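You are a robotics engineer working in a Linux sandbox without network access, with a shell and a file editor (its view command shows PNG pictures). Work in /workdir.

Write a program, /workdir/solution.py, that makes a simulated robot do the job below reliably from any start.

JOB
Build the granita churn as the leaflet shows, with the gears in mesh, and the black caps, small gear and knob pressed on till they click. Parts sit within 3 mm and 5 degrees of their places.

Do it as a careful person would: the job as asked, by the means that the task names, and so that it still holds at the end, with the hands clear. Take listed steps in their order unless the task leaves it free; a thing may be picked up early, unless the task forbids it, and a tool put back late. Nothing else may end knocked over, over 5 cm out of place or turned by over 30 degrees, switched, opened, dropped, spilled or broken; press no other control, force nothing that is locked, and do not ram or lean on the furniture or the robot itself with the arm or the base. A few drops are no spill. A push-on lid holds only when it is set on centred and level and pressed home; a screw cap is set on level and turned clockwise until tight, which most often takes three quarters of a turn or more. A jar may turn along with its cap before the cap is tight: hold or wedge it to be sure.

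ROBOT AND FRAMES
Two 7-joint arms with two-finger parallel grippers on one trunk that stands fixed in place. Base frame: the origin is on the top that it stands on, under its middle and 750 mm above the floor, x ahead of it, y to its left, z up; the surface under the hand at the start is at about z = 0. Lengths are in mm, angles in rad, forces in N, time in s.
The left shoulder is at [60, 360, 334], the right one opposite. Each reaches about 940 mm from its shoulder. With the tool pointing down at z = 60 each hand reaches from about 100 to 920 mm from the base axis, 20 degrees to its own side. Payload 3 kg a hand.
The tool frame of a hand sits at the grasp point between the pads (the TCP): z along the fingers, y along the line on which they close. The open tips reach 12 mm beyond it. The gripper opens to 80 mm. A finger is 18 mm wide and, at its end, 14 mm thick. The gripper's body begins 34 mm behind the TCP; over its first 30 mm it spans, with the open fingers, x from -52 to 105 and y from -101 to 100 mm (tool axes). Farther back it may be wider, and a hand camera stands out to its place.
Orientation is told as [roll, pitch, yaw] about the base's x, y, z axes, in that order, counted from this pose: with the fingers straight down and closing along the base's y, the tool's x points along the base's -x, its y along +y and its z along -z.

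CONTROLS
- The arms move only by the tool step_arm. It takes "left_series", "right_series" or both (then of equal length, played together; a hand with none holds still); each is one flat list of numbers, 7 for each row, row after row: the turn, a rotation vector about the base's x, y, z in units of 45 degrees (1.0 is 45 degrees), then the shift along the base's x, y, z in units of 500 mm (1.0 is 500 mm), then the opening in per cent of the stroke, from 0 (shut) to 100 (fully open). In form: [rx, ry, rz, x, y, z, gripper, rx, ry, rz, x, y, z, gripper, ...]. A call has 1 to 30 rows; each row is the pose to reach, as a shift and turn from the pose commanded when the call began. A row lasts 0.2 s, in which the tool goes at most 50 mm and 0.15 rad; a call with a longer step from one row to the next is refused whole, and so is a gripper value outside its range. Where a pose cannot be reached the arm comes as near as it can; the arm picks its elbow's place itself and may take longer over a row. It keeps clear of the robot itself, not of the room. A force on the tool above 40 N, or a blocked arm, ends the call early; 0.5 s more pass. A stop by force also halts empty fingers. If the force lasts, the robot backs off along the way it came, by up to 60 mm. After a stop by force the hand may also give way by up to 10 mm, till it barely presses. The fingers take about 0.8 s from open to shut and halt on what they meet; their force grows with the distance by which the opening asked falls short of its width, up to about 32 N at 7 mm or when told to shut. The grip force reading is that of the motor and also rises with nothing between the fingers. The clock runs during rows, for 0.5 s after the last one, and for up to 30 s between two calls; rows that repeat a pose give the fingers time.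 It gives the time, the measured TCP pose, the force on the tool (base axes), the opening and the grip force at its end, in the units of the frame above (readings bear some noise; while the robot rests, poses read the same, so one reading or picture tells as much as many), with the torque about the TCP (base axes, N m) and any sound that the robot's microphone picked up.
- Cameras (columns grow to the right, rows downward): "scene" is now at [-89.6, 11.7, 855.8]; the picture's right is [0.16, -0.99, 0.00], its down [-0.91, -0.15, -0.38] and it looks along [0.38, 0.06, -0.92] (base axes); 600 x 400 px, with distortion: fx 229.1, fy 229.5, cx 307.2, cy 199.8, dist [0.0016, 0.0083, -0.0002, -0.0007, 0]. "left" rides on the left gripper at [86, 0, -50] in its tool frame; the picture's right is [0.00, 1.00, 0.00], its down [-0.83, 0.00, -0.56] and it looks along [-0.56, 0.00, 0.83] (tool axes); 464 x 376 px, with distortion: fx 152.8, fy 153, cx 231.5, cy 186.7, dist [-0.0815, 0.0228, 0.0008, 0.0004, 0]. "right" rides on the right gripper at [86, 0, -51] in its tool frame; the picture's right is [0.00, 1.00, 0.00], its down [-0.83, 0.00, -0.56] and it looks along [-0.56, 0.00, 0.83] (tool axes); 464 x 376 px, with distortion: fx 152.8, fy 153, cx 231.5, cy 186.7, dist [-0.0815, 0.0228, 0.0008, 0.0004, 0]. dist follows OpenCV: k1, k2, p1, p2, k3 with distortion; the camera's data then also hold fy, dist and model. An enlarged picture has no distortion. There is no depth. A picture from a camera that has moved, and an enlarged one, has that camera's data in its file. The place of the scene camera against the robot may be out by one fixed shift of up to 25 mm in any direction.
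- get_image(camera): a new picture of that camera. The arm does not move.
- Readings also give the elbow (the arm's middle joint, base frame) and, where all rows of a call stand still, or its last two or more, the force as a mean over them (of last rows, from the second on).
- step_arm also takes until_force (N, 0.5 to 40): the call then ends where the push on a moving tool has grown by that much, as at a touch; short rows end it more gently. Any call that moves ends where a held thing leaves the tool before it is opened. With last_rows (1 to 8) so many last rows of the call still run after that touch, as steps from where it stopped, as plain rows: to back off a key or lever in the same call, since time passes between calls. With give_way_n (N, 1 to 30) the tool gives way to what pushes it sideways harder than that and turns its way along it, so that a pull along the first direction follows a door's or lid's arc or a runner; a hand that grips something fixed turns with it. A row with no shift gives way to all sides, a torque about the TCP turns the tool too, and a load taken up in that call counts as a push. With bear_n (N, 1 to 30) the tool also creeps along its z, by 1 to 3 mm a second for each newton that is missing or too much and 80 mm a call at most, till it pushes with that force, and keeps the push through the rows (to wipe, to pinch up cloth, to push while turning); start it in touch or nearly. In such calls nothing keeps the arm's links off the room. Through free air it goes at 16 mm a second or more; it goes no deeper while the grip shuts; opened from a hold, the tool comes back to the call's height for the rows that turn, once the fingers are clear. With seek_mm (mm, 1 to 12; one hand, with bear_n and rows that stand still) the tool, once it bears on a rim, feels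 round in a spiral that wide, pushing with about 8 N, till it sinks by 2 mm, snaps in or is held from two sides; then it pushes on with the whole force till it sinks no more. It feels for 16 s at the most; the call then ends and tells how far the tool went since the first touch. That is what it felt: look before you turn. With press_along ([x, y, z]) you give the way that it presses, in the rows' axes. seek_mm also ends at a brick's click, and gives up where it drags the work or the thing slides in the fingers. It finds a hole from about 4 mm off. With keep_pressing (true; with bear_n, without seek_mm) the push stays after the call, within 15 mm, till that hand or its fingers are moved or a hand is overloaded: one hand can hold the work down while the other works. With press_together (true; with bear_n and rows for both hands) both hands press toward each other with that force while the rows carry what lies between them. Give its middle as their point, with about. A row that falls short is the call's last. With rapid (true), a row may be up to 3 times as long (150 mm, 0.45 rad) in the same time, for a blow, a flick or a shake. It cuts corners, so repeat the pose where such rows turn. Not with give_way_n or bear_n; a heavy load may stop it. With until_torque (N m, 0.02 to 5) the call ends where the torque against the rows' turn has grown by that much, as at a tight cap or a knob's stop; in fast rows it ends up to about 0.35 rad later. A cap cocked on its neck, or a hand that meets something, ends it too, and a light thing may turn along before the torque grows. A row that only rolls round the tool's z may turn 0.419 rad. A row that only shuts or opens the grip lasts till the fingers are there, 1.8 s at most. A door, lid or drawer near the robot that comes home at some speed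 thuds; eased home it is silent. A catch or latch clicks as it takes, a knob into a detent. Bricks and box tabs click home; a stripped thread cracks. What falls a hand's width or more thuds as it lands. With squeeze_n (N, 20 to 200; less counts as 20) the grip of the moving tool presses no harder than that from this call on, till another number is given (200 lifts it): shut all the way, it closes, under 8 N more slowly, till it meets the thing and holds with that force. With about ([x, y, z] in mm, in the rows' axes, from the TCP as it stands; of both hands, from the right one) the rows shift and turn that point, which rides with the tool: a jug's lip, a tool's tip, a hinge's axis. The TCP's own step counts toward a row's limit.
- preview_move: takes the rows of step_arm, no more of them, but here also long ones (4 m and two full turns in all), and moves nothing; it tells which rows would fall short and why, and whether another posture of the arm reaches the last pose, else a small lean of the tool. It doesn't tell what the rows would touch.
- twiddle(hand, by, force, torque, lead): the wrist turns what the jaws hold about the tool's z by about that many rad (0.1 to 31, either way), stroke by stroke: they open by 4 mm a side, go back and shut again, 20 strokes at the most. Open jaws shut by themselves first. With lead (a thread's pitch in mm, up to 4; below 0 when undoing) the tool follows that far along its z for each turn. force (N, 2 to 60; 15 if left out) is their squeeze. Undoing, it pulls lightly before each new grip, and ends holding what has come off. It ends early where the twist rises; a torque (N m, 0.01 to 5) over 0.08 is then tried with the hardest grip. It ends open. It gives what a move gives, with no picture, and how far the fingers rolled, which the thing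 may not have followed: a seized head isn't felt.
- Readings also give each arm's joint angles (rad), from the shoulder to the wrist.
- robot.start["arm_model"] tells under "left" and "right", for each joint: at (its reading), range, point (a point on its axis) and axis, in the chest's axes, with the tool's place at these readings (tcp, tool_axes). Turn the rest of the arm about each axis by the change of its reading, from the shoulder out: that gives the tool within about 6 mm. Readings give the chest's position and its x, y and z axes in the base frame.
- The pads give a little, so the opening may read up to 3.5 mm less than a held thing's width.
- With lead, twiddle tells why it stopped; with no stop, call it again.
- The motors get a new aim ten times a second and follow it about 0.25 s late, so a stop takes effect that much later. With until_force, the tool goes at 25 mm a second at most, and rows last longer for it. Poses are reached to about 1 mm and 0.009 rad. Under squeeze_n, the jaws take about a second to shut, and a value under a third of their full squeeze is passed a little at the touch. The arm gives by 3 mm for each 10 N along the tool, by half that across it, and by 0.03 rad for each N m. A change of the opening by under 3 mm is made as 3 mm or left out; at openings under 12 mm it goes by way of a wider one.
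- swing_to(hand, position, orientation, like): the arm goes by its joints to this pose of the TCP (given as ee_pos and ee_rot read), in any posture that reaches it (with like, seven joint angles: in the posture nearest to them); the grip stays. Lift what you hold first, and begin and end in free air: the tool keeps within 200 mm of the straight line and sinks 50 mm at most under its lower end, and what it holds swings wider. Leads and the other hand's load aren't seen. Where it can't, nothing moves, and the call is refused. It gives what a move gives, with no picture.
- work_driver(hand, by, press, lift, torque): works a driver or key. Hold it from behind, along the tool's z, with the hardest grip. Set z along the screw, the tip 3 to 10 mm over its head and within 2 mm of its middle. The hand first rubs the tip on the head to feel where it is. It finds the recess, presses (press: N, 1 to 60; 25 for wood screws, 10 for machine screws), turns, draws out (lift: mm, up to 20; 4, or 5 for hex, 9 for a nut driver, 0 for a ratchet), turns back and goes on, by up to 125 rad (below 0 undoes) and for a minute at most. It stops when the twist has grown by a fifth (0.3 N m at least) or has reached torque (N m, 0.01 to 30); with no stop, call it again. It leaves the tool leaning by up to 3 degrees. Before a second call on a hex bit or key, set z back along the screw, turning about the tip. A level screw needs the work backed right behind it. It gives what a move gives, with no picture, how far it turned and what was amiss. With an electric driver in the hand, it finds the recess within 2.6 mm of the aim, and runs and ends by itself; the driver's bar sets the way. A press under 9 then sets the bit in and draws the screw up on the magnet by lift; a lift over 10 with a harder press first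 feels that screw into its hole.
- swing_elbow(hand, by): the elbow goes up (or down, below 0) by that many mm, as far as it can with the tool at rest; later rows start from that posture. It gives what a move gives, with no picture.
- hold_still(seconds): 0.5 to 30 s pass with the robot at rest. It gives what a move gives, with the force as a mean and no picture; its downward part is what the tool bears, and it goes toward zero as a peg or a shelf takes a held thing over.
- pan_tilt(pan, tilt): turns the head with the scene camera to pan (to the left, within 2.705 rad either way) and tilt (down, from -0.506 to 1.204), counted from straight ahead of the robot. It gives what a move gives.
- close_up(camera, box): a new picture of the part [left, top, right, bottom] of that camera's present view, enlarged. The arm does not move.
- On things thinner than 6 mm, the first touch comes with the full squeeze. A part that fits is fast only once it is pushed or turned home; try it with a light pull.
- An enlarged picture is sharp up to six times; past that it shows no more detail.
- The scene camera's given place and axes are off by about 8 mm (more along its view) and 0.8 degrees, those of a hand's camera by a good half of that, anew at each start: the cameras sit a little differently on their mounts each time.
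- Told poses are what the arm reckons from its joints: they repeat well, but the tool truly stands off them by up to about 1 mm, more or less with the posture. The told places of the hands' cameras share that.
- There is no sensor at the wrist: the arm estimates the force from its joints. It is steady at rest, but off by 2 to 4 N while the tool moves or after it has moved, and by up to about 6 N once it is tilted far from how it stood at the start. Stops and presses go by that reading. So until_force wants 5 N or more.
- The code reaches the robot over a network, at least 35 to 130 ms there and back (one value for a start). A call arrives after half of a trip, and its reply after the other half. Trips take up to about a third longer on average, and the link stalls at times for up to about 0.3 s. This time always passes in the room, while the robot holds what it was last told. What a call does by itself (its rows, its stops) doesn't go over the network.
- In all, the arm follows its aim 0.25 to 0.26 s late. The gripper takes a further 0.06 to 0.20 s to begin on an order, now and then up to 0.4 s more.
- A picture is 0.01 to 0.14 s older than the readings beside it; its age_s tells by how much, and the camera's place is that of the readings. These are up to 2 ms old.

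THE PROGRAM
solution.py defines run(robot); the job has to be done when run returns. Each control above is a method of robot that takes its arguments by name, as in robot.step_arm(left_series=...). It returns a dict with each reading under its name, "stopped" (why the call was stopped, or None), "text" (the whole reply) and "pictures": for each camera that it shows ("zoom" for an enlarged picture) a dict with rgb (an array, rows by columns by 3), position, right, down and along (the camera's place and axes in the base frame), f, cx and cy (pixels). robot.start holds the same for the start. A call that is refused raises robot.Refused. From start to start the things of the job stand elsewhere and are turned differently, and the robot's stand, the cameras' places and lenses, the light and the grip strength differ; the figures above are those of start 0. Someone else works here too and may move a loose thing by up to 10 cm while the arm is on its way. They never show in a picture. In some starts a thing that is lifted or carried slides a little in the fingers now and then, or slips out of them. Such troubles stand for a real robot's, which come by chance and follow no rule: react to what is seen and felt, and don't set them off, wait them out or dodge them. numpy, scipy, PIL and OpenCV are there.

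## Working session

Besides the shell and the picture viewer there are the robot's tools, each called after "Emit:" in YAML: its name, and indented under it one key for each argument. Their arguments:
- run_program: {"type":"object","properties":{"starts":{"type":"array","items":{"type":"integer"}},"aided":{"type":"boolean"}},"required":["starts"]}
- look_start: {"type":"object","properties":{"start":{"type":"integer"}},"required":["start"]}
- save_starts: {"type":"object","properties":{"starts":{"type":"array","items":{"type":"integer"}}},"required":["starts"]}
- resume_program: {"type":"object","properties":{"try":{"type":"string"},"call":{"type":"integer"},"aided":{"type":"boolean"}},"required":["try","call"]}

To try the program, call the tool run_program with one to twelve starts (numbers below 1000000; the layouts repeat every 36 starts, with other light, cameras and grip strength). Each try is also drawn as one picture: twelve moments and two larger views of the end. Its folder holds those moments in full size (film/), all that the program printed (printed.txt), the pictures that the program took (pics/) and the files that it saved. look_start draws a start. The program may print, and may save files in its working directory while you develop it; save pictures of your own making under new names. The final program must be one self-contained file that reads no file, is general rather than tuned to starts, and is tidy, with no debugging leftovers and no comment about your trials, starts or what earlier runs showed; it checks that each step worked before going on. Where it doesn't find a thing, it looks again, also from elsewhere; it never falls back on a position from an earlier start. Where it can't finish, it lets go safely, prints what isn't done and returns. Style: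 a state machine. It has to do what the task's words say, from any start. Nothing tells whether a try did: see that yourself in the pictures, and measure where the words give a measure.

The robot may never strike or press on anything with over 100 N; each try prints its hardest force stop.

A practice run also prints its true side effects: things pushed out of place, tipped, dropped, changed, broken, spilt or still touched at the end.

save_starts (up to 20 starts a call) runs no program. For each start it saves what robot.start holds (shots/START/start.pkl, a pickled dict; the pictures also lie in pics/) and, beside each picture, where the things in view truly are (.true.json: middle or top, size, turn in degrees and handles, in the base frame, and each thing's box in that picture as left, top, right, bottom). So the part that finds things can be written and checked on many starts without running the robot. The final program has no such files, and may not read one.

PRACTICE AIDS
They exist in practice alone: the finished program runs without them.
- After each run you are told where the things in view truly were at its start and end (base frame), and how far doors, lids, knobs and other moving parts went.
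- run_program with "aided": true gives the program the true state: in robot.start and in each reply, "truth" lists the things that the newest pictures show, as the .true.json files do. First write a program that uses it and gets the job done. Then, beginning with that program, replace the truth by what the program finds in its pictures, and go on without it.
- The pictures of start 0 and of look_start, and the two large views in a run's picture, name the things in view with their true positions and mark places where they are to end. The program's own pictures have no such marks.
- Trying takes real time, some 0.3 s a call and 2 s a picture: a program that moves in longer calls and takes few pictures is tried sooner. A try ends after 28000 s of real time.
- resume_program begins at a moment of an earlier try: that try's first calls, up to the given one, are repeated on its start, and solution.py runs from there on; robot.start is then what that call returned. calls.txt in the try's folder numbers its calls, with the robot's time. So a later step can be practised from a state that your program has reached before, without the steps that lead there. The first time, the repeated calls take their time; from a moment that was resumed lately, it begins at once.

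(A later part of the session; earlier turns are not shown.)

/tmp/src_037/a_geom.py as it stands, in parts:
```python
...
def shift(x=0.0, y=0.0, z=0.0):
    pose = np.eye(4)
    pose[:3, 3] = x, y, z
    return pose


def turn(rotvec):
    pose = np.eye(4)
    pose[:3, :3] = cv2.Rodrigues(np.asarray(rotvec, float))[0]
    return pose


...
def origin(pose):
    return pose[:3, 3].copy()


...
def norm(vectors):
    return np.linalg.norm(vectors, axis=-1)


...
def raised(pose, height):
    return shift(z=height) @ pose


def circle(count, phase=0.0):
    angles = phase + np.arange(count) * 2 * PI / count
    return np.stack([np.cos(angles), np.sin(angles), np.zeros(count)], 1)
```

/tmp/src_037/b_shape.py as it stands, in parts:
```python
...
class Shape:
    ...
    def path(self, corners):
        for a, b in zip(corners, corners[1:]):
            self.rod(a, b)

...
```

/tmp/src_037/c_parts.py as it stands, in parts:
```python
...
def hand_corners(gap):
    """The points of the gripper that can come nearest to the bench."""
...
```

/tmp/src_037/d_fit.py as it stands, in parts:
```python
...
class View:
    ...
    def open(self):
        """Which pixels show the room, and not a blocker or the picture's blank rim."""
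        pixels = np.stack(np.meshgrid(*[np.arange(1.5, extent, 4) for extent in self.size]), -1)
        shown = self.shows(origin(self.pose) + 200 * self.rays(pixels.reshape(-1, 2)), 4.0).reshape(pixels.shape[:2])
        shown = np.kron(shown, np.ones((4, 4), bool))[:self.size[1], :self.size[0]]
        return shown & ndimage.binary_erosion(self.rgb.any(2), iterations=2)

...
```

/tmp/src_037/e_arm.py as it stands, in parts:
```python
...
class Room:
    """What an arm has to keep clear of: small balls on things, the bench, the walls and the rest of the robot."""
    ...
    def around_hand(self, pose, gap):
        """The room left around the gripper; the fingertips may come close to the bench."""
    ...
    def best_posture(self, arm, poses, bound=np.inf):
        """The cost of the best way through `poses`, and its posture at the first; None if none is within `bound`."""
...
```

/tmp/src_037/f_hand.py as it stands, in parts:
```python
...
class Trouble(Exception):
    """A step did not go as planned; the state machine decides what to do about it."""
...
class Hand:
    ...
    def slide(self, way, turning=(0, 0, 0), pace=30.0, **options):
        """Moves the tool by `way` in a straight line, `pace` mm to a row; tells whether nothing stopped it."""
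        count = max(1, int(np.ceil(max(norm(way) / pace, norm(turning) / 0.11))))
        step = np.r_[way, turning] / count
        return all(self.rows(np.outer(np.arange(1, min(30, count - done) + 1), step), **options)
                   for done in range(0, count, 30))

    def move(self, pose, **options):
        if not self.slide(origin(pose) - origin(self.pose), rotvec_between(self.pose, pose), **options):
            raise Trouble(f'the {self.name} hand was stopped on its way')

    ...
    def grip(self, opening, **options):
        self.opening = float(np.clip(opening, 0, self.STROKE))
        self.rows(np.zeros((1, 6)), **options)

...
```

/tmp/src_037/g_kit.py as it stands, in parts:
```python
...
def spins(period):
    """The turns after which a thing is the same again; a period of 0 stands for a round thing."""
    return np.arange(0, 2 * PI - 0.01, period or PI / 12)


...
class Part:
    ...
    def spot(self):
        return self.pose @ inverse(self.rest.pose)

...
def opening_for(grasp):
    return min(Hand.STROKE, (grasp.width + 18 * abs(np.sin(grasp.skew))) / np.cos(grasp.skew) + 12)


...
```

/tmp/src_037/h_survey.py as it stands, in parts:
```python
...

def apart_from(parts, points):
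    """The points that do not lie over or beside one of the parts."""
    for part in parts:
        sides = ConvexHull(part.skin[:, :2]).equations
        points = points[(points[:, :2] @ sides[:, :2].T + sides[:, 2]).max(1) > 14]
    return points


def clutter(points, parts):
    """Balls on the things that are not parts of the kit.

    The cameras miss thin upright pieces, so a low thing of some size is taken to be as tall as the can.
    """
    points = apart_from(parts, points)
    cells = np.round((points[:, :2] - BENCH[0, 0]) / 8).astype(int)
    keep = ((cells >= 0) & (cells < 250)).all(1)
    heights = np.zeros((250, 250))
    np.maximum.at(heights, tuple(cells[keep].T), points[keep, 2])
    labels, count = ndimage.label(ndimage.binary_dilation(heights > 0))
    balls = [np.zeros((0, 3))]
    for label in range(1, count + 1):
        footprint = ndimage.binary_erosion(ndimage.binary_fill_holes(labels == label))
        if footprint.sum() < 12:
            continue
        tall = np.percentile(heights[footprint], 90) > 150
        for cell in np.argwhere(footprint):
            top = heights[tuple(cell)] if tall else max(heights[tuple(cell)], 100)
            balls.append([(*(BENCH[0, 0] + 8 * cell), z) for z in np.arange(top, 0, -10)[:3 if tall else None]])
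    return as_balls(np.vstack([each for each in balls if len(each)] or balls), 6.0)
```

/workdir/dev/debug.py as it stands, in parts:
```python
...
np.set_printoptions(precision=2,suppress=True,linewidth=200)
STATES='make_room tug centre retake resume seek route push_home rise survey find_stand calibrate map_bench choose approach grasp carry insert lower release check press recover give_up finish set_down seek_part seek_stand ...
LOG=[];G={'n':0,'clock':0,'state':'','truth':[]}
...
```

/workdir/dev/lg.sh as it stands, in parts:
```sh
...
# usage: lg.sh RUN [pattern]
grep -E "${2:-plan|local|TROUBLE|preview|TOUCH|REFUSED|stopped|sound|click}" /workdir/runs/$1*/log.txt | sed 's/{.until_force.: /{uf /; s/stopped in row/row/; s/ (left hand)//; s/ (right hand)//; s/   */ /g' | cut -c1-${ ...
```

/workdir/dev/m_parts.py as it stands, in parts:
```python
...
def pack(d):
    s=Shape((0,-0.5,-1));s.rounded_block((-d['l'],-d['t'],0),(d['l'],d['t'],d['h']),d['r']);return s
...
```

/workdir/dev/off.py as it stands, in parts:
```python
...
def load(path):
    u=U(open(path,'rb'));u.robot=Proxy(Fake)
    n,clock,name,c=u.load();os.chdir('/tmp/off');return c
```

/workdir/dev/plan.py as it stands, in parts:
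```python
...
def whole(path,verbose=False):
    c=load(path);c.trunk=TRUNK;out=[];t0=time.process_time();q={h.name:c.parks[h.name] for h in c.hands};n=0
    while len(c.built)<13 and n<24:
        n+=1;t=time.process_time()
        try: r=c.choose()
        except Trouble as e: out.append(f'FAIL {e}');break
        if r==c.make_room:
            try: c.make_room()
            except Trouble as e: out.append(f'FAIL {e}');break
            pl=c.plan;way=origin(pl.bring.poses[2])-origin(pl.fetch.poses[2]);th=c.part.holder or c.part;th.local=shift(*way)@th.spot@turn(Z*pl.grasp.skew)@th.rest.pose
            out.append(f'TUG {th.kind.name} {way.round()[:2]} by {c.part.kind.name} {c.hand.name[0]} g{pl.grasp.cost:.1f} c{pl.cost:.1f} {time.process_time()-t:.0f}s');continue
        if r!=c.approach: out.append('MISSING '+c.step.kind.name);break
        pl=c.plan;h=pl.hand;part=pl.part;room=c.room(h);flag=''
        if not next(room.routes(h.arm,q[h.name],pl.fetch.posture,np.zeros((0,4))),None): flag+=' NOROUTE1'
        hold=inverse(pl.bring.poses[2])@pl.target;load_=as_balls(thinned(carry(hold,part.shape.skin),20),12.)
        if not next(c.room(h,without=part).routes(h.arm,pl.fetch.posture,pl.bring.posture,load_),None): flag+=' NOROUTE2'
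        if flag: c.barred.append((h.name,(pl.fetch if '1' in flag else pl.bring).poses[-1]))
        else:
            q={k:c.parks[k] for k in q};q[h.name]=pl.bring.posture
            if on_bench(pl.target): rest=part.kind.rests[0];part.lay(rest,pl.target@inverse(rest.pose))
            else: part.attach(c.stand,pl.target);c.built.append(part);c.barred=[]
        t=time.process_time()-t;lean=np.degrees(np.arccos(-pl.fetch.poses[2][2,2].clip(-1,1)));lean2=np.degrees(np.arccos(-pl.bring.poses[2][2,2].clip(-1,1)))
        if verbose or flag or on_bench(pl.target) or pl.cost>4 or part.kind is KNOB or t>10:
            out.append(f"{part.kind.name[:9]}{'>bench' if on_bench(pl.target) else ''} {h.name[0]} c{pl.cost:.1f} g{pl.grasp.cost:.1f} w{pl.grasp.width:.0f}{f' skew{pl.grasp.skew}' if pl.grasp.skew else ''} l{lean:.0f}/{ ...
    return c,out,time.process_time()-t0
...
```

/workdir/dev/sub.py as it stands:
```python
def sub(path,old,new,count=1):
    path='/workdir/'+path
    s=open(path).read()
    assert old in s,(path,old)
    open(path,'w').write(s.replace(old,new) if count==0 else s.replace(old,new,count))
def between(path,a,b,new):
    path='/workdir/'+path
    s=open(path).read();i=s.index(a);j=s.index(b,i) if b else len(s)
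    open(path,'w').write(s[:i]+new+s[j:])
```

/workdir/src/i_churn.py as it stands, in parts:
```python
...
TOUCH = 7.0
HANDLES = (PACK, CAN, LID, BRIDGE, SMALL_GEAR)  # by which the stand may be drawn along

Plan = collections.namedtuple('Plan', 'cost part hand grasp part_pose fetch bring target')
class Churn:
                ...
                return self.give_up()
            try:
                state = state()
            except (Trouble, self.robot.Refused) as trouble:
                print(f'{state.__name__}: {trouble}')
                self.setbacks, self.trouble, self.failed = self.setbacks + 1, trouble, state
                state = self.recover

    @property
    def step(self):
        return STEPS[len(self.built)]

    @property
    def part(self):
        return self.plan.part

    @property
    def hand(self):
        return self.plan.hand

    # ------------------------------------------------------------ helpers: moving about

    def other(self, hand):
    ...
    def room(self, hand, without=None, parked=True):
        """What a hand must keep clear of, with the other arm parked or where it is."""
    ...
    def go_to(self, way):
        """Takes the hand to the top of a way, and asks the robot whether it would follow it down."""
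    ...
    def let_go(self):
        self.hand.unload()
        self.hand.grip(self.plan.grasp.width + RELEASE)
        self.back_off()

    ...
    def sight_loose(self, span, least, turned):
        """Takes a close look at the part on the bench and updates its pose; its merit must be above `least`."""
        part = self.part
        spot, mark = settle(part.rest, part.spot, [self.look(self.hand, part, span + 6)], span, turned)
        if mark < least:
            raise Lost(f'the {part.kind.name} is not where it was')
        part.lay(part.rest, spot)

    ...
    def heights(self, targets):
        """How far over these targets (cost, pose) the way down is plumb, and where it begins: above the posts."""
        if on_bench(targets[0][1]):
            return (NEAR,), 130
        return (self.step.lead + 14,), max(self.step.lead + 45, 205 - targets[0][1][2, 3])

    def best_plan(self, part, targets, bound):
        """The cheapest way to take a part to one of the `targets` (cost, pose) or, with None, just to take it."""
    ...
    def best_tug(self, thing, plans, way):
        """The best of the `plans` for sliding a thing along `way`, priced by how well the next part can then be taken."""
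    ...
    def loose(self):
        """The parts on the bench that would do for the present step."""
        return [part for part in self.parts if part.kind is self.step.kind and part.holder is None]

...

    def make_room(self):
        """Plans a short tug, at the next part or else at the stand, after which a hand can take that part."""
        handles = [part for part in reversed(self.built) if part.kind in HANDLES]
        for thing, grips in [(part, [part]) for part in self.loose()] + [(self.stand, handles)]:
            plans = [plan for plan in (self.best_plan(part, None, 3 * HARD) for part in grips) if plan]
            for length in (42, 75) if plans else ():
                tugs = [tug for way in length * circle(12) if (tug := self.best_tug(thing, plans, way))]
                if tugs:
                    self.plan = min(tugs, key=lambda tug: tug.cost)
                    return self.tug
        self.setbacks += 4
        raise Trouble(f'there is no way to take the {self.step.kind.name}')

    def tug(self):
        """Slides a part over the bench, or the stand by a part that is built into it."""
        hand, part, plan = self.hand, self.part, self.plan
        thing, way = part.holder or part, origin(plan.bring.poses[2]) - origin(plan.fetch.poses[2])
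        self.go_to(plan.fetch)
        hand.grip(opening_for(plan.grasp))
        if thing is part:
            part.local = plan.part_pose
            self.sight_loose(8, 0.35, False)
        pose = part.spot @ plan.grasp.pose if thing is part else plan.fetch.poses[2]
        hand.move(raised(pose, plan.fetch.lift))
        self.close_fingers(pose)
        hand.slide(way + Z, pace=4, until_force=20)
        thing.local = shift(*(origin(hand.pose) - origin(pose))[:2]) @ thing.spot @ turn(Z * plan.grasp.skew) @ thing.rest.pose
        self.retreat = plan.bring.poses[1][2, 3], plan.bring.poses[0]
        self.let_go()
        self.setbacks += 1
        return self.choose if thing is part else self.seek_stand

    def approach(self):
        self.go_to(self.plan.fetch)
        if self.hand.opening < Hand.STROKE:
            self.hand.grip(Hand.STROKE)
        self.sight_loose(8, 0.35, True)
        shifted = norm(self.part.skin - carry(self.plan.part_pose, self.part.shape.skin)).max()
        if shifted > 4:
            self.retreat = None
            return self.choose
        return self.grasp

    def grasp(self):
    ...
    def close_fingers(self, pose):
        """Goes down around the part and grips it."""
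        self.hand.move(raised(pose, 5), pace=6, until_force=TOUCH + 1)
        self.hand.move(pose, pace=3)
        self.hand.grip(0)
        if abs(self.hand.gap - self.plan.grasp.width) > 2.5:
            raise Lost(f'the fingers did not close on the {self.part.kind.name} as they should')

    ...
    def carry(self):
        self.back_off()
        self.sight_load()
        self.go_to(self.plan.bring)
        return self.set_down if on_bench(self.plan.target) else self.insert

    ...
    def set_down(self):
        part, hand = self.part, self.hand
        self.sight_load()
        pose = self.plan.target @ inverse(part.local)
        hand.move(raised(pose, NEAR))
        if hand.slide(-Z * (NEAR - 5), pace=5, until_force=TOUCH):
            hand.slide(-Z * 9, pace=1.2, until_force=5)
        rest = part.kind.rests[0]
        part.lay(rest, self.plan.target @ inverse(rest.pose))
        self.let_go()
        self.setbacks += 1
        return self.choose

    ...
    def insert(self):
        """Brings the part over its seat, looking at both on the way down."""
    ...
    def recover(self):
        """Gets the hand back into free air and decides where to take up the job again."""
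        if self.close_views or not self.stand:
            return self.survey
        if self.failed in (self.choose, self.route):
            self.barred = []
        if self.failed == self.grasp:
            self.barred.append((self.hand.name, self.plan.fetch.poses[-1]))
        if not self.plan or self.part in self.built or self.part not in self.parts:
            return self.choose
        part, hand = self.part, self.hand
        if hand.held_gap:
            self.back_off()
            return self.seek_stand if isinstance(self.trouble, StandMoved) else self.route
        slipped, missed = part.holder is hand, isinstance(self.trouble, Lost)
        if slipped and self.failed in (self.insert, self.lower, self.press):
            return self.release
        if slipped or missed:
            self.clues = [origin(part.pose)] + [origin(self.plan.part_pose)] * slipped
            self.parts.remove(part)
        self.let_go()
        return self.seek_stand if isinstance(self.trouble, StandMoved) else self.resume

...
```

```bash
cd /workdir; awk '$1>436 && $1<520' runs/039_start72/log.txt | grep -v "edges" | sed 's/   */ /g; s/{.until_force.: /{uf /' | cut -c1-200 | head -90; ls runs/039_start72/dbg | awk -F_ '$1>445 && $1<480' | tr '\n' ' '
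```

```text
 440.6 swing r -> [147.6, 19.1, 145.7] F [0.4, 1.8, -0.6] gap 79.5 
 440.6 settle [-0.02 -0.46 -0.24] at [ 147.09 20.08 -113.76] 0.97
 440.6 STATE grasp 7 bridge calls 351
 442.2 step_ r (1, [0.0, 0.0, 0.0], 42) -> [147.7, 19.1, 145.7] F [0.4, 1.7, -0.5] gap 41.4 
 443.6 step_ r (4, [-0.9, 0.3, -94.8], 42) -> [146.2, 18.9, 51.2] F [-1.2, 0.4, -0.2] gap 41.4 
 443.6 settle [ 0.01 -0.2 -0.03] at [ 146.91 20.16 -113.78] 0.94
 445.6 step_ r (6, [0.4, 0.5, -30.3], 42) {uf 8.0} -> [147.3, 19.7, 21.2] F [-0.5, 1.3, 0.4] gap 41.4 
 446.7 step_ r (2, [-0.7, -0.3, -5.3], 42) -> [146.6, 19.5, 15.5] F [-0.2, 1.1, 1.1] gap 41.4 
 448.2 step_ r (1, [0.0, 0.0, 0.0], 0) -> [146.6, 19.5, 15.6] F [-0.3, 0.9, 1.2] gap 29.7 
 448.2 fit fit_load [-0. -0.28 -0.5 0.19 0.1 -0.01] 0.98
 448.2 STATE carry 7 bridge calls 358
 449.6 step_ r (3, [0.0, 0.0, 35.3], 0) -> [146.2, 18.8, 51.2] F [-0.6, 1.7, -2.3] gap 29.7 
 451.1 step_ r (4, [1.0, 0.4, 94.7], 0) -> [147.0, 19.5, 145.9] F [-1.2, 1.4, -1.9] gap 29.7 
 451.1 fit fit_load [-0.09 -0.08 0.59 -0.06 -0.14 0.05] 0.97
 452.9 swing r -> [392.3, 15.1, 225.9] F [-2.5, 1.2, -3.1] gap 29.4 
 452.9 STATE insert 7 bridge calls 363
 452.9 HELD off gear bridge [-0.4 0.2 -3.6] tilt 0 0
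 452.9 fit fit_load [ 0.12 0.12 1.05 -0.14 -1.96 0.07] 0.72
 452.9 fit fit_load [ 0.49 0.1 0.11 -0.12 -0.54 0.01] 0.91
 452.9 fit fit_load [-0.13 0.08 0.67 -0.11 -0.23 0.07] 0.93
 452.9 fit fit_load [ 0.14 0.09 -0.36 -0.15 0.77 0.04] 0.9
 452.9 fit fit_load [ 0.53 0.07 -1.02 -0.17 1.62 0.06] 0.81
 452.9 fit fit_load [ 0.75 -0.09 -1. -0.1 2.54 0.17] 0.62
 452.9 fit sight_stand [0.24 0.98 0.01 0. 0. 0.11] 1.0
 454.4 step_ r (1, [-0.1, 0.3, -27.4], 0) -> [391.0, 15.9, 198.2] F [-0.8, 0.8, -1.9] gap 29.4 
 455.2 step_ r (1, [1.2, -0.5, 0.3], 0) -> [392.3, 15.0, 198.9] F [-1.3, 1.1, -2.4] gap 29.4 
 455.2 fit fit_load [-0.35 -0.05 0.24 0.03 0.09 0.06] 0.92
 455.2 fit fit_load [ 0.28 0.02 -0.24 0.02 -0.6 -0.04] 0.92
 455.2 fit fit_load [ 0.17 0.03 -0.81 0.03 0.8 -0.02] 0.84
 455.2 fit fit_load [ 0.35 0.03 -1.37 -0.01 1.85 -0.02] 0.75
 455.2 fit fit_load [ 0.85 -0.02 -0.72 -0.15 2.42 0.14] 0.39
 455.2 fit fit_load [ 1.7 0.04 0.08 -0.07 2.61 0.06] 0.18
 456.6 step_ r (1, [-0.2, 0.2, -11.5], 0) -> [392.2, 14.7, 187.2] F [-0.8, 0.8, -2.4] gap 29.4 
 457.4 step_ r (1, [-0.1, 0.5, 0.2], 0) -> [391.9, 15.9, 188.2] F [-1.0, 1.1, -2.9] gap 29.4 
 458.2 step_ r (1, [0.2, -0.7, -0.8], 0) -> [392.2, 14.7, 186.4] F [-0.6, 1.3, -2.5] gap 29.4 
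 459.1 step_ r (1, [-0.1, 0.5, 1.0], 0) -> [393.0, 15.8, 187.8] F [-1.5, 0.7, -3.1] gap 29.4 
 459.1 STATE lower 7 bridge calls 373
 461.3 step_ r (8, [-0.0, -0.0, -12.0], 0) {uf 7.0} -> [392.3, 15.2, 176.3] F [-2.1, 1.5, -1.3] gap 29.1 
 462.9 step_ r (4, [-0.0, -0.0, -13.4], 0) {uf 7.0} -> [387.0, 17.0, 165.2] F [-13.6, 0.0, 0.6] gap 16.8 stopped in row 4 (right hand): TOUCH 
 462.9 TROUBLE the right hand has lost its load
 462.9 STATE recover 7 bridge calls 375
 462.9 STATE release 7 bridge calls 375
 465.0 step_ r (1, [0.0, 0.0, 0.0], 39) -> [386.5, 17.2, 165.4] F [-1.2, 0.8, -2.4] gap 38.7 
 466.2 step_ r (3, [0.0, 0.0, 30.0], 39) -> [392.3, 15.1, 195.2] F [-1.6, 0.6, -2.4] gap 38.7 
 467.3 step_ r (2, [-1.1, 0.3, 30.6], 39) -> [391.4, 15.6, 225.4] F [-1.0, 1.2, -2.7] gap 38.7 
 467.3 STATE check 7 bridge calls 378
 468.7 step_ r (1, [0.0, 0.0, 0.0], 80) -> [391.3, 15.9, 225.7] F [-1.1, 1.0, -2.3] gap 79.8 
 470.2 swing r -> [392.2, 15.6, 259.9] F [0.0, 0.5, -1.8] gap 79.8 
 470.2 NEW gear bridge [392.0, 17.0, 153.0] -91.0 0 was [[147, 20, 13]]
 472.9 swing r -> [392.5, 15.6, 260.2] F [-0.2, 0.3, -0.4] gap 79.8 
 472.9 fit sight_stand [-0.38 -0.57 -0.07 0. 0. -0.09] 0.95
 472.9 fit sight_built [-0.77 -0.25 -0.02 0. 0. -0.23] 0.84
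 472.9 fit sight_built [ 0.67 -0.26 -1.52 0. 0. -0.23] 0.84
 472.9 local bridge [ -0.83 -0.26 140.48 0. 0. -0.23] merit 0.86 mine [391.4 17.2 152.5] true [392.0, 17.0, 153.0] yaw -91.0 tilt 0 z [140.0, 166.0]
 472.9 STATE choose 8 bridge calls 385
 472.9 plan cap left cost 2.07 grasp 19 0.0 fetch 0.09 [ 222. -106. 14. 0. 0. -105.] bring 1.68 [390. -69. 163. 0. 0. -76.] cpu 1.1
 472.9 STATE approach 8 cap calls 385
 477.2 swing r -> [500.3, -323.2, 447.9] F [1.5, 1.0, -0.6] gap 79.8 
 479.8 swing r -> [281.0, -559.6, 599.7] F [0.5, 0.0, -1.8] gap 79.8 
 481.9 swing l -> [484.2, 200.9, 411.9] F [-2.2, 0.1, -0.9] gap 79.8 
 484.0 swing l -> [221.4, -106.0, 144.0] F [-2.1, 0.5, -0.2] gap 79.8 
 484.0 settle [0.48 0.25 0. ] at [ 221.75 -106.6 -105. ] 0.9
 484.0 STATE grasp 8 cap calls 391
 485.5 step_ l (1, [0.0, 0.0, 0.0], 31) -> [221.5, -106.0, 143.8] F [-2.0, -0.1, -0.2] gap 30.9 
 486.9 step_ l (4, [0.3, -0.6, -94.9], 31) -> [221.6, -106.7, 48.6] F [-2.8, -0.9, 0.8] gap 30.9 
 486.9 settle [0.18 0.05 0. ] at [ 221.76 -106.79 -105. ] 0.67
 489.0 step_ l (5, [0.2, -0.1, -29.7], 31) {uf 8.0} -> [222.2, -106.7, 19.5] F [-2.5, -0.3, 1.7] gap 30.9 
 490.0 step_ l (2, [-0.4, -0.1, -5.6], 31) -> [221.7, -106.8, 13.2] F [-2.4, -1.6, 1.2] gap 30.9 
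 491.2 step_ l (1, [0.0, 0.0, 0.0], 0) -> [221.7, -106.8, 13.4] F [-2.4, -1.7, 1.7] gap 18.9 
 491.2 fit fit_load [ 0.19 0.48 -0.47 0.04 -0.11 0. ] 0.92
 491.2 STATE carry 8 cap calls 398
 492.6 step_ l (3, [0.0, 0.0, 35.5], 0) -> [221.2, -106.3, 49.3] F [-3.3, -1.1, 1.2] gap 18.9 
 494.1 step_ l (4, [0.4, 0.2, 94.6], 0) -> [221.9, -105.9, 143.5] F [-1.8, -0.2, -0.1] gap 18.9 
 494.1 fit fit_load [ 0.04 0.08 -0.09 -0.21 -0.25 0. ] 0.91
 495.6 swing l -> [277.5, -125.4, 219.1] F [-3.3, -0.6, 1.0] gap 18.9 
 497.4 swing l -> [389.4, -69.3, 222.0] F [-2.8, -0.1, -0.3] gap 18.9 
 497.4 STATE insert 8 cap calls 404
 497.4 fit fit_load [-0.09 0.04 0.07 -0.18 0.27 -0. ] 0.93
 497.4 fit sight_stand [-0.19 0.38 0.02 0. 0. 0.47] 0.95
 499.7 step_ l (2, [1.7, 0.7, -31.2], 0) -> [391.8, -68.4, 191.0] F [-4.0, -1.1, -1.4] gap 18.9 
 500.6 step_ l (1, [-0.7, -0.2, -0.2], 0) -> [390.7, -68.5, 190.8] F [-3.6, -0.8, -0.9] gap 18.9 
 500.6 fit fit_load [-0.02 -0. 0.02 -0.03 0.04 -0. ] 0.9
 501.9 step_ l (1, [0.4, -0.1, -11.5], 0) -> [391.4, -67.7, 179.4] F [-2.8, 1.6, -0.5] gap 18.9 
 502.7 step_ l (1, [-0.3, -0.9, -0.1], 0) -> [390.8, -69.0, 179.3] F [-3.2, 1.6, -0.6] gap 18.9 
 502.7 STATE lower 8 cap calls 412
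 504.9 step_ l (8, [-0.0, -0.0, -12.0], 0) {uf 7.0} -> [391.1, -69.2, 167.0] F [-2.2, 1.6, 1.8] gap 18.9 
 505.8 step_ l (1, [-0.0, -0.0, -1.2], 0) {uf 7.0} -> [391.2, -69.2, 166.2] F [-1.7, 1.5, 0.8] gap 18.9 
 505.8 STATE press 8 cap calls 414
 508.2 step_ l (11, [-0.0, -0.0, -12.8], 0) {uf 16} -> [391.3, -69.1, 163.7] F [-1.4, 1.4, 0.2] gap 18.9 stopped in row 9 (left hand): TOUCH {'heard': 'snap'}
 508.2 STATE release 8 cap calls 415
0448.2_134_grasp.jpg 0451.1_135_carry.jpg 0452.9_136_insert.jpg 0452.9_137_insert.jpg 0452.9_138_insert.jpg 0452.9_139_insert.jpg 0452.9_140_insert.jpg 0452.9_141_insert.jpg 0452.9_142_insert.jpg 0455.2_143_insert.jpg 0455.2_144_insert.jpg 0455.2_145_insert.jpg 0455.2_146_insert.jpg 0455.2_147_insert.jpg 0455.2_148_insert.jpg 0472.9_149_check.jpg 0472.9_150_check.jpg 0472.9_151_check.jpg 0472.9_152_check.jpg 0472.9_153_check.jpg 0472.9_154_check.jpg 
```

```bash
cd /workdir; grep -n -B6 -A4 "stopped" runs/039_start72/log.txt | grep -B6 -A4 "stopped.*\(above\|40\|limit\|force on\)" | sed 's/   */ /g; s/{.until_force.: /{uf /' | cut -c1-250 | head -40; grep -h "HELD" runs/03[679]_*/log.txt | awk '{print}' | sed 's/   */ /g' | awk '{k=$4$5; if(k!=p) print; p=k}' | cut -c1-100 | head -50
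```

```text
792- 715.5 fit fit_load [-0.28 0.06 0.13 -0.03 -0.27 0.07] 0.95
793- 718.6 swing l -> [239.6, -100.3, 143.4] F [-3.8, -1.8, -0.6] gap 17.1 
794- 718.6 STATE set_down 12 knob calls 597
795- 718.6 fit fit_load [-0.14 -0.01 0.11 -0.01 -0.32 0.06] 0.92
796- 720.3 step_ l (4, [0.4, 0.2, -95.3], 0) -> [240.7, -99.5, 48.0] F [-3.2, 0.0, 0.7] gap 17.1 
797- 722.1 step_ l (6, [-0.0, -0.0, -30.0], 0) {uf 7.0} -> [240.1, -99.9, 17.5] F [-3.1, -1.2, 0.6] gap 17.1 
798: 723.9 step_ l (8, [-0.0, -0.0, -9.0], 0) {uf 5} -> [240.7, -99.9, 13.1] F [-5.4, -2.1, -0.9] gap 17.1 stopped in row 6 (left hand): the force on the tool passed its limit at 40 N (the readings are from after the stop) {'stops so far': '1, the ha
799- 725.0 step_ l (1, [0.0, 0.0, 0.0], 27) -> [240.7, -99.9, 13.0] F [-5.4, -2.1, -0.8] gap 27.0 {'stops so far': '1, the hardest at 40 N'}
800- 726.2 step_ l (3, [0.0, 0.0, 35.1], 27) -> [240.2, -99.3, 48.2] F [-3.8, 1.0, -1.2] gap 27.0 {'stops so far': '1, the hardest at 40 N'}
801- 727.6 step_ l (4, [-0.2, -0.7, 94.9], 27) -> [240.5, -100.3, 142.7] F [-2.2, -0.5, -0.5] gap 27.0 {'stops so far': '1, the hardest at 40 N'}
802- 727.6 STATE choose 12 knob calls 604
--
837- 752.2 fit sight_seat [0.25 0.16 0. 0. 0. 0.18] 0.65
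838- 753.6 step_ l (1, [-0.5, -0.6, -11.9], 0) -> [379.9, -24.0, 199.9] F [-2.2, -4.3, -2.0] gap 17.7 {'stops so far': '1, the hardest at 40 N'}
839- 753.6 STATE lower 12 knob calls 632
840- 755.9 step_ l (8, [-0.0, -0.0, -12.0], 0) {uf 7.0} -> [380.3, -24.4, 188.1] F [-3.5, -3.7, -2.4] gap 17.7 {'stops so far': '1, the hardest at 40 N'}
841- 756.7 step_ l (1, [-0.0, -0.0, -1.2], 0) {uf 7.0} -> [380.2, -24.6, 187.1] F [-3.1, -3.1, -1.7] gap 17.7 {'stops so far': '1, the hardest at 40 N'}
842- 756.7 STATE press 12 knob calls 634
843: 758.8 step_ l (11, [-0.0, -0.0, -12.6], 0) {uf 16} -> [380.6, -24.9, 185.6] F [-2.7, -3.1, 0.6] gap 17.7 stopped in row 7 (left hand): TOUCH {'heard': 'snap', 'stops so far': '1, the hardest at 40 N'}
844- 758.8 STATE release 12 knob calls 635
845- 759.8 step_ l (1, [0.0, 0.0, 0.0], 27) -> [380.6, -24.9, 185.5] F [-2.4, -3.6, -0.1] gap 27.6 {'stops so far': '1, the hardest at 40 N'}
846- 760.8 step_ l (2, [0.0, 0.0, 22.9], 27) -> [380.0, -24.3, 209.1] F [-2.9, -3.4, -1.4] gap 27.6 {'stops so far': '1, the hardest at 40 N'}
847- 761.9 step_ l (2, [1.7, 0.1, 34.0], 27) -> [381.9, -24.3, 242.2] F [-1.7, -4.8, -0.1] gap 27.6 {'stops so far': '1, the hardest at 40 N'}
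 122.7 HELD off chiller pack [ 1.8 -0.4 -6.4] tilt 1 1
 357.9 HELD off freezing can [ 0.7 2.1 -0.7] tilt 1 0
 513.5 HELD off gear bridge [-2.1 -0.8 1.1] tilt 1 0
 656.8 HELD off crank knob [ 1. 1.5 -1.5] tilt 88 88
 465.7 HELD off gear bridge [1.7 0.1 1.5] tilt 1 0
 665.6 HELD off crank knob [ 0.6 1. -0.1] tilt 3 0
 246.8 HELD off chiller pack [-2.1 1.1 0.3] tilt 0 0
 291.9 HELD off freezing can [-1.7 1.5 -0.2] tilt 1 1
 113.7 HELD off chiller pack [-1.8 1.6 0.8] tilt 0 0
 373.8 HELD off freezing can [-1.7 -1.2 -1.1] tilt 1 1
 527.7 HELD off gear bridge [-0.3 0.1 2.6] tilt 1 0
 117.2 HELD off chiller pack [ 0.7 -0.3 -6.2] tilt 0 0
 453.8 HELD off gear bridge [ 0.1 -0.4 -2.2] tilt 0 0
 787.3 HELD off crank knob [-1.6 -0.7 -0. ] tilt 12 0
 176.5 HELD off chiller pack [ 0.5 2.1 -2.1] tilt 1 0
 469.1 HELD off can lid [ 2. 1.1 -0. ] tilt 0 0
 512.8 HELD off gear bridge [0.9 2.8 1. ] tilt 1 0
 119.8 HELD off chiller pack [2.4 0.2 1.6] tilt 0 1
 456.6 HELD off gear bridge [0.8 0.2 2.3] tilt 0 0
 223.7 HELD off chiller pack [0.5 0.1 9.6] tilt 1 0
 452.9 HELD off gear bridge [-0.4 0.2 -3.6] tilt 0 0
 580.2 HELD off locking cap [-0.5 0.7 0.2] tilt 0 3
 752.2 HELD off crank knob [ 0.4 -0.9 -2. ] tilt 2 0
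 322.3 HELD off freezing can [2.3 1.3 0. ] tilt 0 0
 339.9 HELD off churn stand [-0.6 0.7 3.7] tilt 0 0
 652.9 HELD off small gear [ 2.7 -2.9 2. ] tilt 0 2
 780.0 HELD off crank knob [ 0.8 0.7 -0.4] tilt 4 1
 664.3 HELD off large gear [0.2 2.6 0.4] tilt 0 0
 732.2 HELD off crank knob [-2.7 1.8 -0.9] tilt 87 88
 467.4 HELD off gear bridge [-0.1 -0.1 -0.8] tilt 3 0
 588.4 HELD off locking cap [-1.8 1.6 -0.5] tilt 0 0
 156.7 HELD off chiller pack [-0.7 1.9 -4.7] tilt 2 0
 518.6 HELD off locking cap [-0.2 -0.7 -2.4] tilt 1 2
```

```bash
cd /workdir; python3 - <<'E'
import sys; sys.path.insert(0,'dev')
from sub import *
f='src/i_churn.py'
sub(f,"HANDLES = (PACK, CAN, LID, BRIDGE, SMALL_GEAR)  # by which the stand may be drawn along\n","")
between(f,"    def make_room(self):","    def approach(self):",'''    def make_room(self):
        """Plans a short tug, at the next part or else at the stand, after which a hand can take that part."""
        choices = [(part, [part]) for part in self.loose()]
        if any(norm(origin(part.pose) - origin(self.stand.pose)) < 320 for part in self.loose()):
            choices.append((self.stand, [part for part in self.built if part.kind is PACK]))
        for thing, handles in choices:
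            plans = [plan for plan in (self.best_plan(part, None, 3 * HARD) for part in handles) if plan]
            for length in (42, 75, 110) if plans else ():
                tugs = [tug for way in length * circle(12) if (tug := self.best_tug(thing, plans, way))]
                if tugs:
                    self.plan = min(tugs, key=lambda tug: tug.cost)
                    return self.tug
        return self.trim_margins

    def trim_margins(self):
        """Gives up the safety margins of the clutter right beside the next part; the fingers will feel their way."""
        trimmed = apart_from(self.loose(), self.clutter, 35)
        if len(trimmed) == len(self.clutter):
            self.setbacks += 4
            raise Trouble(f'there is no way to take the {self.step.kind.name}')
        self.clutter = trimmed
        return self.choose

    def tug(self):
        """Slides a part over the bench, or the stand by a pack that sits in it."""
        hand, part, plan = self.hand, self.part, self.plan
        thing, way = part.holder or part, origin(plan.bring.poses[2]) - origin(plan.fetch.poses[2])
        self.setbacks += 2
        self.go_to(plan.fetch)
        hand.grip(opening_for(plan.grasp))
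        if thing is part:
            part.local = plan.part_pose
            self.sight_loose(8, 0.35, False)
        pose = part.spot @ plan.grasp.pose if thing is part else plan.fetch.poses[2]
        hand.move(raised(pose, plan.fetch.lift))
        self.close_fingers(pose)
        hand.slide(way + Z, pace=3, until_force=34)
        moved = shift(*(origin(hand.pose) - origin(pose))[:2])
        thing.local = moved @ thing.spot @ turn(Z * plan.grasp.skew) @ thing.rest.pose if thing is part else moved @ thing.pose
        self.retreat = plan.bring.poses[1][2, 3], plan.bring.poses[0]
        self.let_go()
        return self.choose if thing is part else self.seek_stand

''')
sub(f,"""        if hand.slide(-Z * (NEAR - 5), pace=5, until_force=TOUCH):
            hand.slide(-Z * 9, pace=1.2, until_force=5)
""","""        if hand.slide(-Z * (NEAR - 5), pace=5, until_force=TOUCH):
            hand.slide(-Z * min(7, hand.clearance - 0.6), pace=1.2, until_force=5)
""")
sub('src/f_hand.py',"""    @property
    def mount(self):""","""    @property
    def clearance(self):
        \"\"\"How far the gripper is above the bench.\"\"\"
        return carry(self.pose, hand_corners(round(self.gap)))[:, 2].min()

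    @property
    def mount(self):""")
sub('src/h_survey.py','''def apart_from(parts, points):
    """The points that do not lie over or beside one of the parts."""''','''def apart_from(parts, points, margin=14):
    """The points that do not lie over one of the parts, or within `margin` beside it."""''')
sub('src/h_survey.py',".max(1) > 14]",".max(1) > margin]")
sub('dev/debug.py',"STATES='make_room","STATES='trim_margins make_room")
sub('dev/plan.py',"""            try: c.make_room()
            except Trouble as e: out.append(f'FAIL {e}');break
""","""            try:
                if c.make_room()==c.trim_margins: c.trim_margins();out.append(f'TRIM {time.process_time()-t:.0f}s');continue
            except Trouble as e: out.append(f'FAIL {e}');break
""")
sub('dev/plan.py',"th.spot@turn(Z*pl.grasp.skew)@th.rest.pose","th.spot@turn(Z*pl.grasp.skew*(th is c.part))@th.rest.pose")
E
cd dev; (python3 plan.py 039_start91 039_start93 037_start78 035_start69 > /tmp/p1.txt 2>&1 & python3 plan.py 037_start82 035_start70 035_start67 037_start77 > /tmp/p2.txt 2>&1; wait); cat /tmp/p1.txt /tmp/p2.txt | sed 's/chiller p/pack/g'
```

```text
039_start91 55s pack>bench r c5.1 g2.2 w66 l46/46 3s | can r c4.4 g2.5 w4 l0/0 3s | bridge>bench r c6.5 g4.5 w30 l23/23 3s | TUG stand [-38.  65.] by packack l g0.7 c3.1 24s | knob>bench l c7.9 g5.5 w18 l0/0 2s | knob l c2.3 g0.4 w18 l37/51 1s
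039_start93 43s can r c4.1 g2.5 w4 l0/0 3s | TUG stand [-42.   0.] by packack r g0.7 c4.4 17s | small gea r c5.1 g1.0 w16 l23/23 1s | knob>bench r c16.4 g9.1 w33 l11/11 5s | knob r c1.8 g0.4 w18 l37/51 1s
037_start78 108s pack l c4.3 g0.5 w20 l11/11 4s | pack l c4.3 g1.2 w66 l23/23 2s | pack r c5.5 g1.2 w66 l23/23 3s | pack>bench l c4.8 g1.4 w66 l23/23 2s | can r c4.8 g3.0 w4 l11/11 3s | bridge>bench l c9.3 g7.8 w30 l34/34 11s | cap>bench r c9.8 g2.6 w19 l54/54 5s | TUG stand [-75.   0.] by packack r g1.2 c2.5 18s | large gea>bench r c4.4 g0.0 w50 l0/0 19s | TUG stand [  0. -75.] by packack r g1.2 c14.6 14s | knob>bench r c18.8 g11.8 w33 l54/54 2s | knob r c2.9 g0.4 w18 l37/51 0s
035_start69 4s TRIM 1s | FAIL there is no way to take the packack
037_start82 50s pack r c4.4 g1.2 w66 l23/23 1s | pack r c4.2 g1.2 w66 l23/23 2s | TUG stand [ 36. -21.] by packack r g0.7 c6.7 7s | pack>bench r c8.8 g2.2 w66 l46/46 3s | can r c4.3 g2.5 w4 l0/0 1s | lid r c3.2 g1.0 w27 l23/23 11s | small gea r c4.3 g2.4 w16 l50/50 2s | TUG stand [ 0. 75.] by packack r g1.2 c19.7 12s | knob>bench r c23.3 g14.4 w18 skew-0.65 l54/54 2s | knob r c2.1 g0.0 w18 l45/43 0s
035_start70 44s pack r c4.4 g0.7 w66 l11/11 2s | pack>bench r c6.7 g2.6 w66 l54/54 7s | pack l c4.4 g1.2 w66 l23/23 2s | can l c4.1 g2.5 w4 l0/0 1s | small gea l c4.3 g2.6 w16 l54/54 2s | TUG stand [-65.  37.] by packack r g1.2 c11.5 16s | knob>bench r c12.2 g9.1 w33 l11/11 2s | knob r c1.8 g0.4 w18 l37/51 0s
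035_start67 74s pack r c4.1 g0.7 w66 l11/11 2s | pack r c4.8 g0.7 w66 l11/11 1s | can r c4.2 g3.0 w4 l11/11 3s | TUG stand [42.  0.] by packack r g1.2 c8.7 21s | bridge>bench r c9.4 g5.3 w30 l34/34 10s | TUG cap [ 36. -21.] by cap r g37.9 c4.0 11s | cap>bench r c5.5 g2.2 w19 l46/46 12s | knob r c1.8 g0.4 w18 l37/51 0s
037_start77 34s pack r c4.1 g0.6 w20 l11/11 3s | pack>bench r c4.2 g1.4 w66 l23/23 5s | can l c4.1 g2.5 w4 l0/0 3s | bridge>bench r c6.7 g5.6 w8 l11/11 3s | TUG cap [21. 36.] by cap l g35.1 c2.1 5s | knob r c3.0 g0.4 w18 l37/51 1s
```

```bash
cd /workdir/dev; python3 why2.py 035_start69 | cut -c1-900; cat > /tmp/w33.py <<'E'
import sys;sys.path.insert(0,'/workdir/dev')
from stuck import *
c=load('/workdir/dev/hard/035_start69.pkl');part=c.loose()[0];print(p6(part.pose),len(c.built))
h=c.hands[0];room=c.room(h,without=part)
bare=Room(np.zeros((0,4)),c.walls,c.trunk,room.robot_balls)
for g in part.rest.grasps:
  for yaw in spins(PI):
    pose=part.spot@turn(Z*yaw)@g.pose;r0=bare.around_hand(pose,opening_for(g))
    if r0<1.5: continue
    f=[bare.best_posture(h.arm,[pose]) if h is c.hands[0] else c.room(h,without=part).best_posture(h.arm,[pose]) for h in c.hands]
    if any(f): print(round(g.cost,1),g.width,g.skew,p6(pose@POINTING_DOWN).round(),round(r0,1),round(room.around_hand(pose,opening_for(g)),1),[x and round(x[0],1) for x in f])
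near=c.clutter[norm(c.clutter[:,:2]-(192,480))<75];print(np.unique(near[near[:,2]>90,:3].round(),axis=0).tolist())
E
python3 /tmp/w33.py | cut -c1-1200 | head -40
```

```text
035_start69 chiller pack [192. 432.  78.] fits 12 best 7.4 [ 197.  452.   89.    0.  -11. -102.]
   l g1.8 w20 room 7 cost 3.3 [   0.  -11. -102.]  (0,0.0,35):t25,p20,h-7,- (0,0.0,22):t25,p20,h-7,- (70,0.0,35):t48,p-4,h7,- (70,0.0,22):t48,p-4,h7,- (70,0.9,35):t36,p3,h7,- (70,0.9,22):t36,p3,h7,- (70,-0.9,35):t44,p22,h7,- (70,-0.9,22):t44,p22,h7,- (130,0.0,35):t67,p-5,h7,- (130,0.0,22):t67,p-4,h7,-
   l g2.2 w20 room 3 cost 4.3 [-0. 23. 78.]  (0,0.0,35):t25,p20,h-26,- (0,0.0,22):t25,p20,h-26,- (70,0.0,35):t48,p-4,h4,- (70,0.0,22):t48,p-4,h4,- (70,0.9,35):t36,p4,h-0,- (70,0.9,22):t36,p3,h2,- (70,-0.9,35):t44,p22,h4,- (70,-0.9,22):t44,p22,h4,- (130,0.0,35):t67,p-5,h4,- (130,0.0,22):t67,p-4,h4,-
   l g6.2 w20 room 3 cost 4.2 [   0.  -11. -140.]  (0,0.0,35):t25,p20,h-18,- (0,0.0,22):t25,p20,h-18,- (70,0.0,35):t48,p-3,h3,- (70,0.0,22):t48,p-3,h2,- (70,0.9,35):t38,p1,h3,- (70,0.9,22):t38,p-0,h2,- (70,-0.9,35):t43,p25,h3,- (70,-0.9,22):t43,p25,h2,- (130,0.0,35):t68,p-4,h3,- (130,0.0,22):t68,p-4,h2,-
[192.23 432.13   0.     0.     0.    77.63] 3
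1.4 66 0.0 [193. 432.  90.   0. -23. 168.] 6.3 1.9 [None, np.float64(4.0)]
1.8 20 0.0 [ 197.  452.   89.    0.  -11. -102.] 7.4 7.4 [None, np.float64(3.3)]
2.2 20 0.0 [193. 434.  90.   0.  46.  78.] 11.0 -9.6 [None, np.float64(3.3)]
2.2 20 0.0 [197. 453.  90.  -0.  23.  78.] 4.5 3.1 [None, np.float64(4.3)]
2.2 66 0.0 [194. 432.  95.  -0.  46. -12.] 5.2 -0.2 [None, np.float64(1.6)]
2.3 66 0.0 [193. 432.  95.   0. -11. 168.] 1.8 1.8 [None, np.float64(4.5)]
2.4 20 0.0 [193. 434.  90.   0.  50.  78.] 11.1 -13.0 [None, np.float64(3.0)]
2.4 20 0.0 [ 197.  453.   90.    0.  -23. -102.] 16.6 -7.7 [None, np.float64(4.1)]
2.4 66 0.0 [194. 432.  94.   0.  50. -12.] 4.5 -2.3 [None, np.float64(1.3)]
2.6 20 0.0 [193. 434.  90.   0.  54.  78.] 11.1 -14.0 [None, np.float64(2.7)]
2.6 66 0.0 [194. 432.  94.   0.  54. -12.] 5.2 -4.3 [None, np.float64(1.1)]
3.0 20 0.0 [193. 437.  90.   0.  46.  78.] 11.4 -9.7 [None, np.float64(3.0)]
3.0 66 0.0 [197. 431.  95.  -0.  46. -12.] 7.3 -2.2 [None, np.float64(1.5)]
3.1 20 0.0 [193. 437.  90.   0.  50.  78.] 11.9 -13.0 [None, np.float64(3.0)]
3.1 66 0.0 [197. 431.  94.   0.  50. -12.] 6.8 -4.1 [None, np.float64(1.2)]
3.4 20 0.0 [193. 437.  90.   0.  54.  78.] 11.9 -14.7 [None, np.float64(2.7)]
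3.4 66 0.0 [197. 431.  94.   0.  54. -12.] 7.6 -6.1 [None, np.float64(1.0)]
4.8 20 -0.3 [ 192.  433.   89.    0.  -11. -120.] 2.9 2.9 [None, np.float64(4.1)]
6.2 20 -0.65 [ 193.  432.   89.    0.  -11. -140.] 2.9 2.9 [None, np.float64(4.2)]
6.4 20 -0.3 [193. 434.  90.  -0.  46.  60.] 10.7 -15.6 [None, np.float64(2.4)]
6.6 20 -0.3 [193. 434.  90.   0.  50.  60.] 14.1 -20.1 [None, np.float64(2.7)]
6.8 20 -0.3 [193. 434.  90.   0.  54.  60.] 13.9 -19.2 [None, np.float64(2.5)]
7.0 20 -0.3 [ 193.  433.   91.    0.  -36. -120.] 14.0 -12.7 [None, np.float64(5.4)]
7.2 20 -0.3 [195. 436.  90.  -0.  46.  60.] 11.4 -17.2 [None, np.float64(2.4)]
7.4 20 -0.3 [195. 436.  90.   0.  50.  60.] 15.4 -20.9 [None, np.float64(2.6)]
7.5 20 -0.3 [195. 436.  90.   0.  54.  60.] 14.6 -20.2 [None, np.float64(2.4)]
7.6 20 -0.65 [ 193.  433.   90.    0.  -32. -140.] 17.6 -17.0 [None, np.float64(5.2)]
7.8 20 -0.3 [ 194.  436.   91.    0.  -36. -120.] 15.1 -10.3 [None, np.float64(5.1)]
7.8 20 -0.65 [194. 433.  90.   0.  46.  40.] 12.5 -17.0 [None, np.float64(2.3)]
8.0 20 -0.65 [194. 433.  90.  -0.  50.  40.] 18.7 -20.1 [None, np.float64(2.3)]
8.2 20 -0.65 [194. 433.  90.   0.  54.  40.] 22.9 -20.7 [None, np.float64(2.3)]
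8.3 20 -0.65 [ 196.  435.   90.    0.  -32. -140.] 19.4 -17.3 [None, np.float64(5.0)]
8.4 20 -0.65 [ 193.  433.   91.   -0.  -36. -140.] 21.5 -16.9 [None, np.float64(4.0)]
8.6 20 -0.65 [196. 435.  90.   0.  46.  40.] 15.5 -15.8 [None, np.float64(2.2)]
8.8 20 -0.65 [196. 435.  90.  -0.  50.  40.] 21.6 -19.9 [None, np.float64(2.2)]
8.9 20 -0.65 [196. 435.  90.   0.  54.  40.] 25.3 -19.4 [None, np.float64(2.2)]
9.2 20 -0.65 [ 196.  435.   91.   -0.  -36. -140.] 23.9 -16.4 [None, np.float64(3.8)]
34.7 20 0.0 [194. 439.  90.   0.  46.  78.] 12.6 -11.5 [None, np.float64(2.6)]
34.7 66 0.0 [199. 431.  95.  -0.  46. -12.] 8.1 -3.8 [None, np.float64(1.3)]
```

```bash
cd /workdir/dev; python3 - <<'E'
import pickle,glob,json
D={}
for f in glob.glob('/workdir/runs/03[4-9]*/views.pkl')[:14]:
    s=pickle.load(open(f,'rb'))[2]
    for n,l in s.items():
        for p,t in l: D.setdefault(n,set()).add((tuple(t.get('size',[])),tuple(t['foot_top_z'])))
for n,v in D.items(): print(n,sorted(v)[:2])
E
```

```text
churn stand [((192.0, 149.0, 163.0), (0.0, 163.0))]
chiller pack [((66.0, 20.0, 94.0), (0.0, 94.0))]
freezing can [((84.0, 84.0, 105.0), (0.0, 105.0))]
churn paddle [((74.0, 74.0, 149.0), (0.0, 149.0))]
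can lid [((86.0, 86.0, 27.0), (0.0, 27.0))]
gear bridge [((198.0, 30.0, 26.0), (0.0, 26.0))]
large gear [((51.0, 51.0, 26.0), (0.0, 26.0))]
locking cap [((20.0, 20.0, 18.0), (0.0, 18.0))]
small gear [((27.0, 27.0, 22.0), (0.0, 22.0))]
crank knob [((19.0, 19.0, 33.0), (-2.0, 19.0))]
granita pot [((47.0, 47.0, 55.0), (0.0, 55.0))]
leaflet [((420.0, 193.0, 265.0), (0.0, 265.0))]
press spindle [((28.0, 28.0, 54.0), (4.0, 58.0))]
oak stave [((36.0, 8.0, 70.0), (12.0, 82.0))]
spindle holder [((48.0, 48.0, 30.0), (0.0, 30.0))]
press stand [((200.0, 200.0, 201.0), (0.0, 201.0))]
press yoke [((198.0, 30.0, 20.0), (0.0, 20.0))]
thumb nut [((28.0, 27.0, 16.0), (0.0, 16.0))]
```

```bash
cd /workdir; python3 - <<'E'
import sys; sys.path.insert(0,'dev')
from sub import *
f='src/i_churn.py'
between(f,"    def trim_margins(self):","    def tug(self):",'''    def trim_margins(self):
        """Gives up some of the safety margin over the clutter near the next part; the hand will feel its way there."""
        for part in self.loose():
            self.clutter[norm(self.clutter[:, :2] - origin(part.pose)[:2]) < 150, 2] -= 12
        self.setbacks += 4
        raise Trouble(f'there is no clear way to take the {self.step.kind.name}')

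''')
sub(f,"if self.failed in (self.choose, self.route):","if self.failed in (self.trim_margins, self.route):")
sub('src/h_survey.py','''def apart_from(parts, points, margin=14):
    """The points that do not lie over one of the parts, or within `margin` beside it."""''','''def apart_from(parts, points):
    """The points that do not lie over or beside one of the parts."""''')
sub('src/h_survey.py',".max(1) > margin]",".max(1) > 14]")
sub('src/h_survey.py',"is taken to be as tall as the can.","is taken to be as tall as a pack.")
sub('src/h_survey.py',"max(heights[tuple(cell)], 100)","max(heights[tuple(cell)], 88)")
sub('dev/plan.py',"""            try:
                if c.make_room()==c.trim_margins: c.trim_margins();out.append(f'TRIM {time.process_time()-t:.0f}s');continue
            except Trouble as e: out.append(f'FAIL {e}');break
""","""            try:
                if c.make_room()==c.trim_margins: c.trim_margins()
            except Trouble as e:
                out.append(f'TRIM {c.step.kind.name} {time.process_time()-t:.0f}s')
                if c.setbacks>=12: break
                continue
""")
E
sed -n '/def recover/,/def resume/p' src/i_churn.py; cd dev; python3 plan.py 035_start69; ls ../runs/039_start91/ck | grep choose | head -16 | tr '\n' ' '; grep -m1 "STATE make_room" ../runs/039_start9[13]/log.txt ../runs/037_start78/log.txt ../runs/037_start82/log.txt
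```

```text
    def recover(self):
        """Gets the hand back into free air and decides where to take up the job again."""
        if self.close_views or not self.stand:
            return self.survey
        if self.failed in (self.trim_margins, self.route):
            self.barred = []
        if self.failed == self.grasp:
            self.barred.append((self.hand.name, self.plan.fetch.poses[-1]))
        if not self.plan or self.part in self.built or self.part not in self.parts:
            return self.choose
        part, hand = self.part, self.hand
        if hand.held_gap:
            self.back_off()
            return self.seek_stand if isinstance(self.trouble, StandMoved) else self.route
        slipped, missed = part.holder is hand, isinstance(self.trouble, Lost)
        if slipped and self.failed in (self.insert, self.lower, self.press):
            return self.release
        if slipped or missed:
            self.clues = [origin(part.pose)] + [origin(self.plan.part_pose)] * slipped
            self.parts.remove(part)
        self.let_go()
        return self.seek_stand if isinstance(self.trouble, StandMoved) else self.resume

    def resume(self):
035_start69 27s TRIM chiller pack 1s | TRIM chiller pack 1s | chiller p>bench l c7.4 g2.2 w66 l46/46 3s | can r c4.5 g2.5 w4 l0/0 2s | bridge>bench l c5.9 g4.5 w30 l23/23 3s | cap r c4.5 g0.6 w19 l11/11 1s | knob>bench l c14.0 g10.7 w18 skew-0.3 l23/23 3s | knob l c1.8 g0.4 w18 l37/51 0s
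0074_choose.pkl 0118_choose.pkl 0162_choose.pkl 0199_choose.pkl 0223_choose.pkl 0261_choose.pkl 0306_choose.pkl 0347_choose.pkl 0387_choose.pkl 0410_choose.pkl 0447_choose.pkl 0487_choose.pkl 0523_choose.pkl 0540_choose.pkl 0557_choose.pkl 0574_choose.pkl ../runs/039_start91/log.txt: 624.2 STATE make_room 10 cap calls 523
../runs/039_start93/log.txt: 547.6 STATE make_room 10 cap calls 459
../runs/037_start78/log.txt: 775.9 STATE make_room 11 small gear calls 585
../runs/037_start82/log.txt: 233.2 STATE make_room 3 chiller pack calls 184
```

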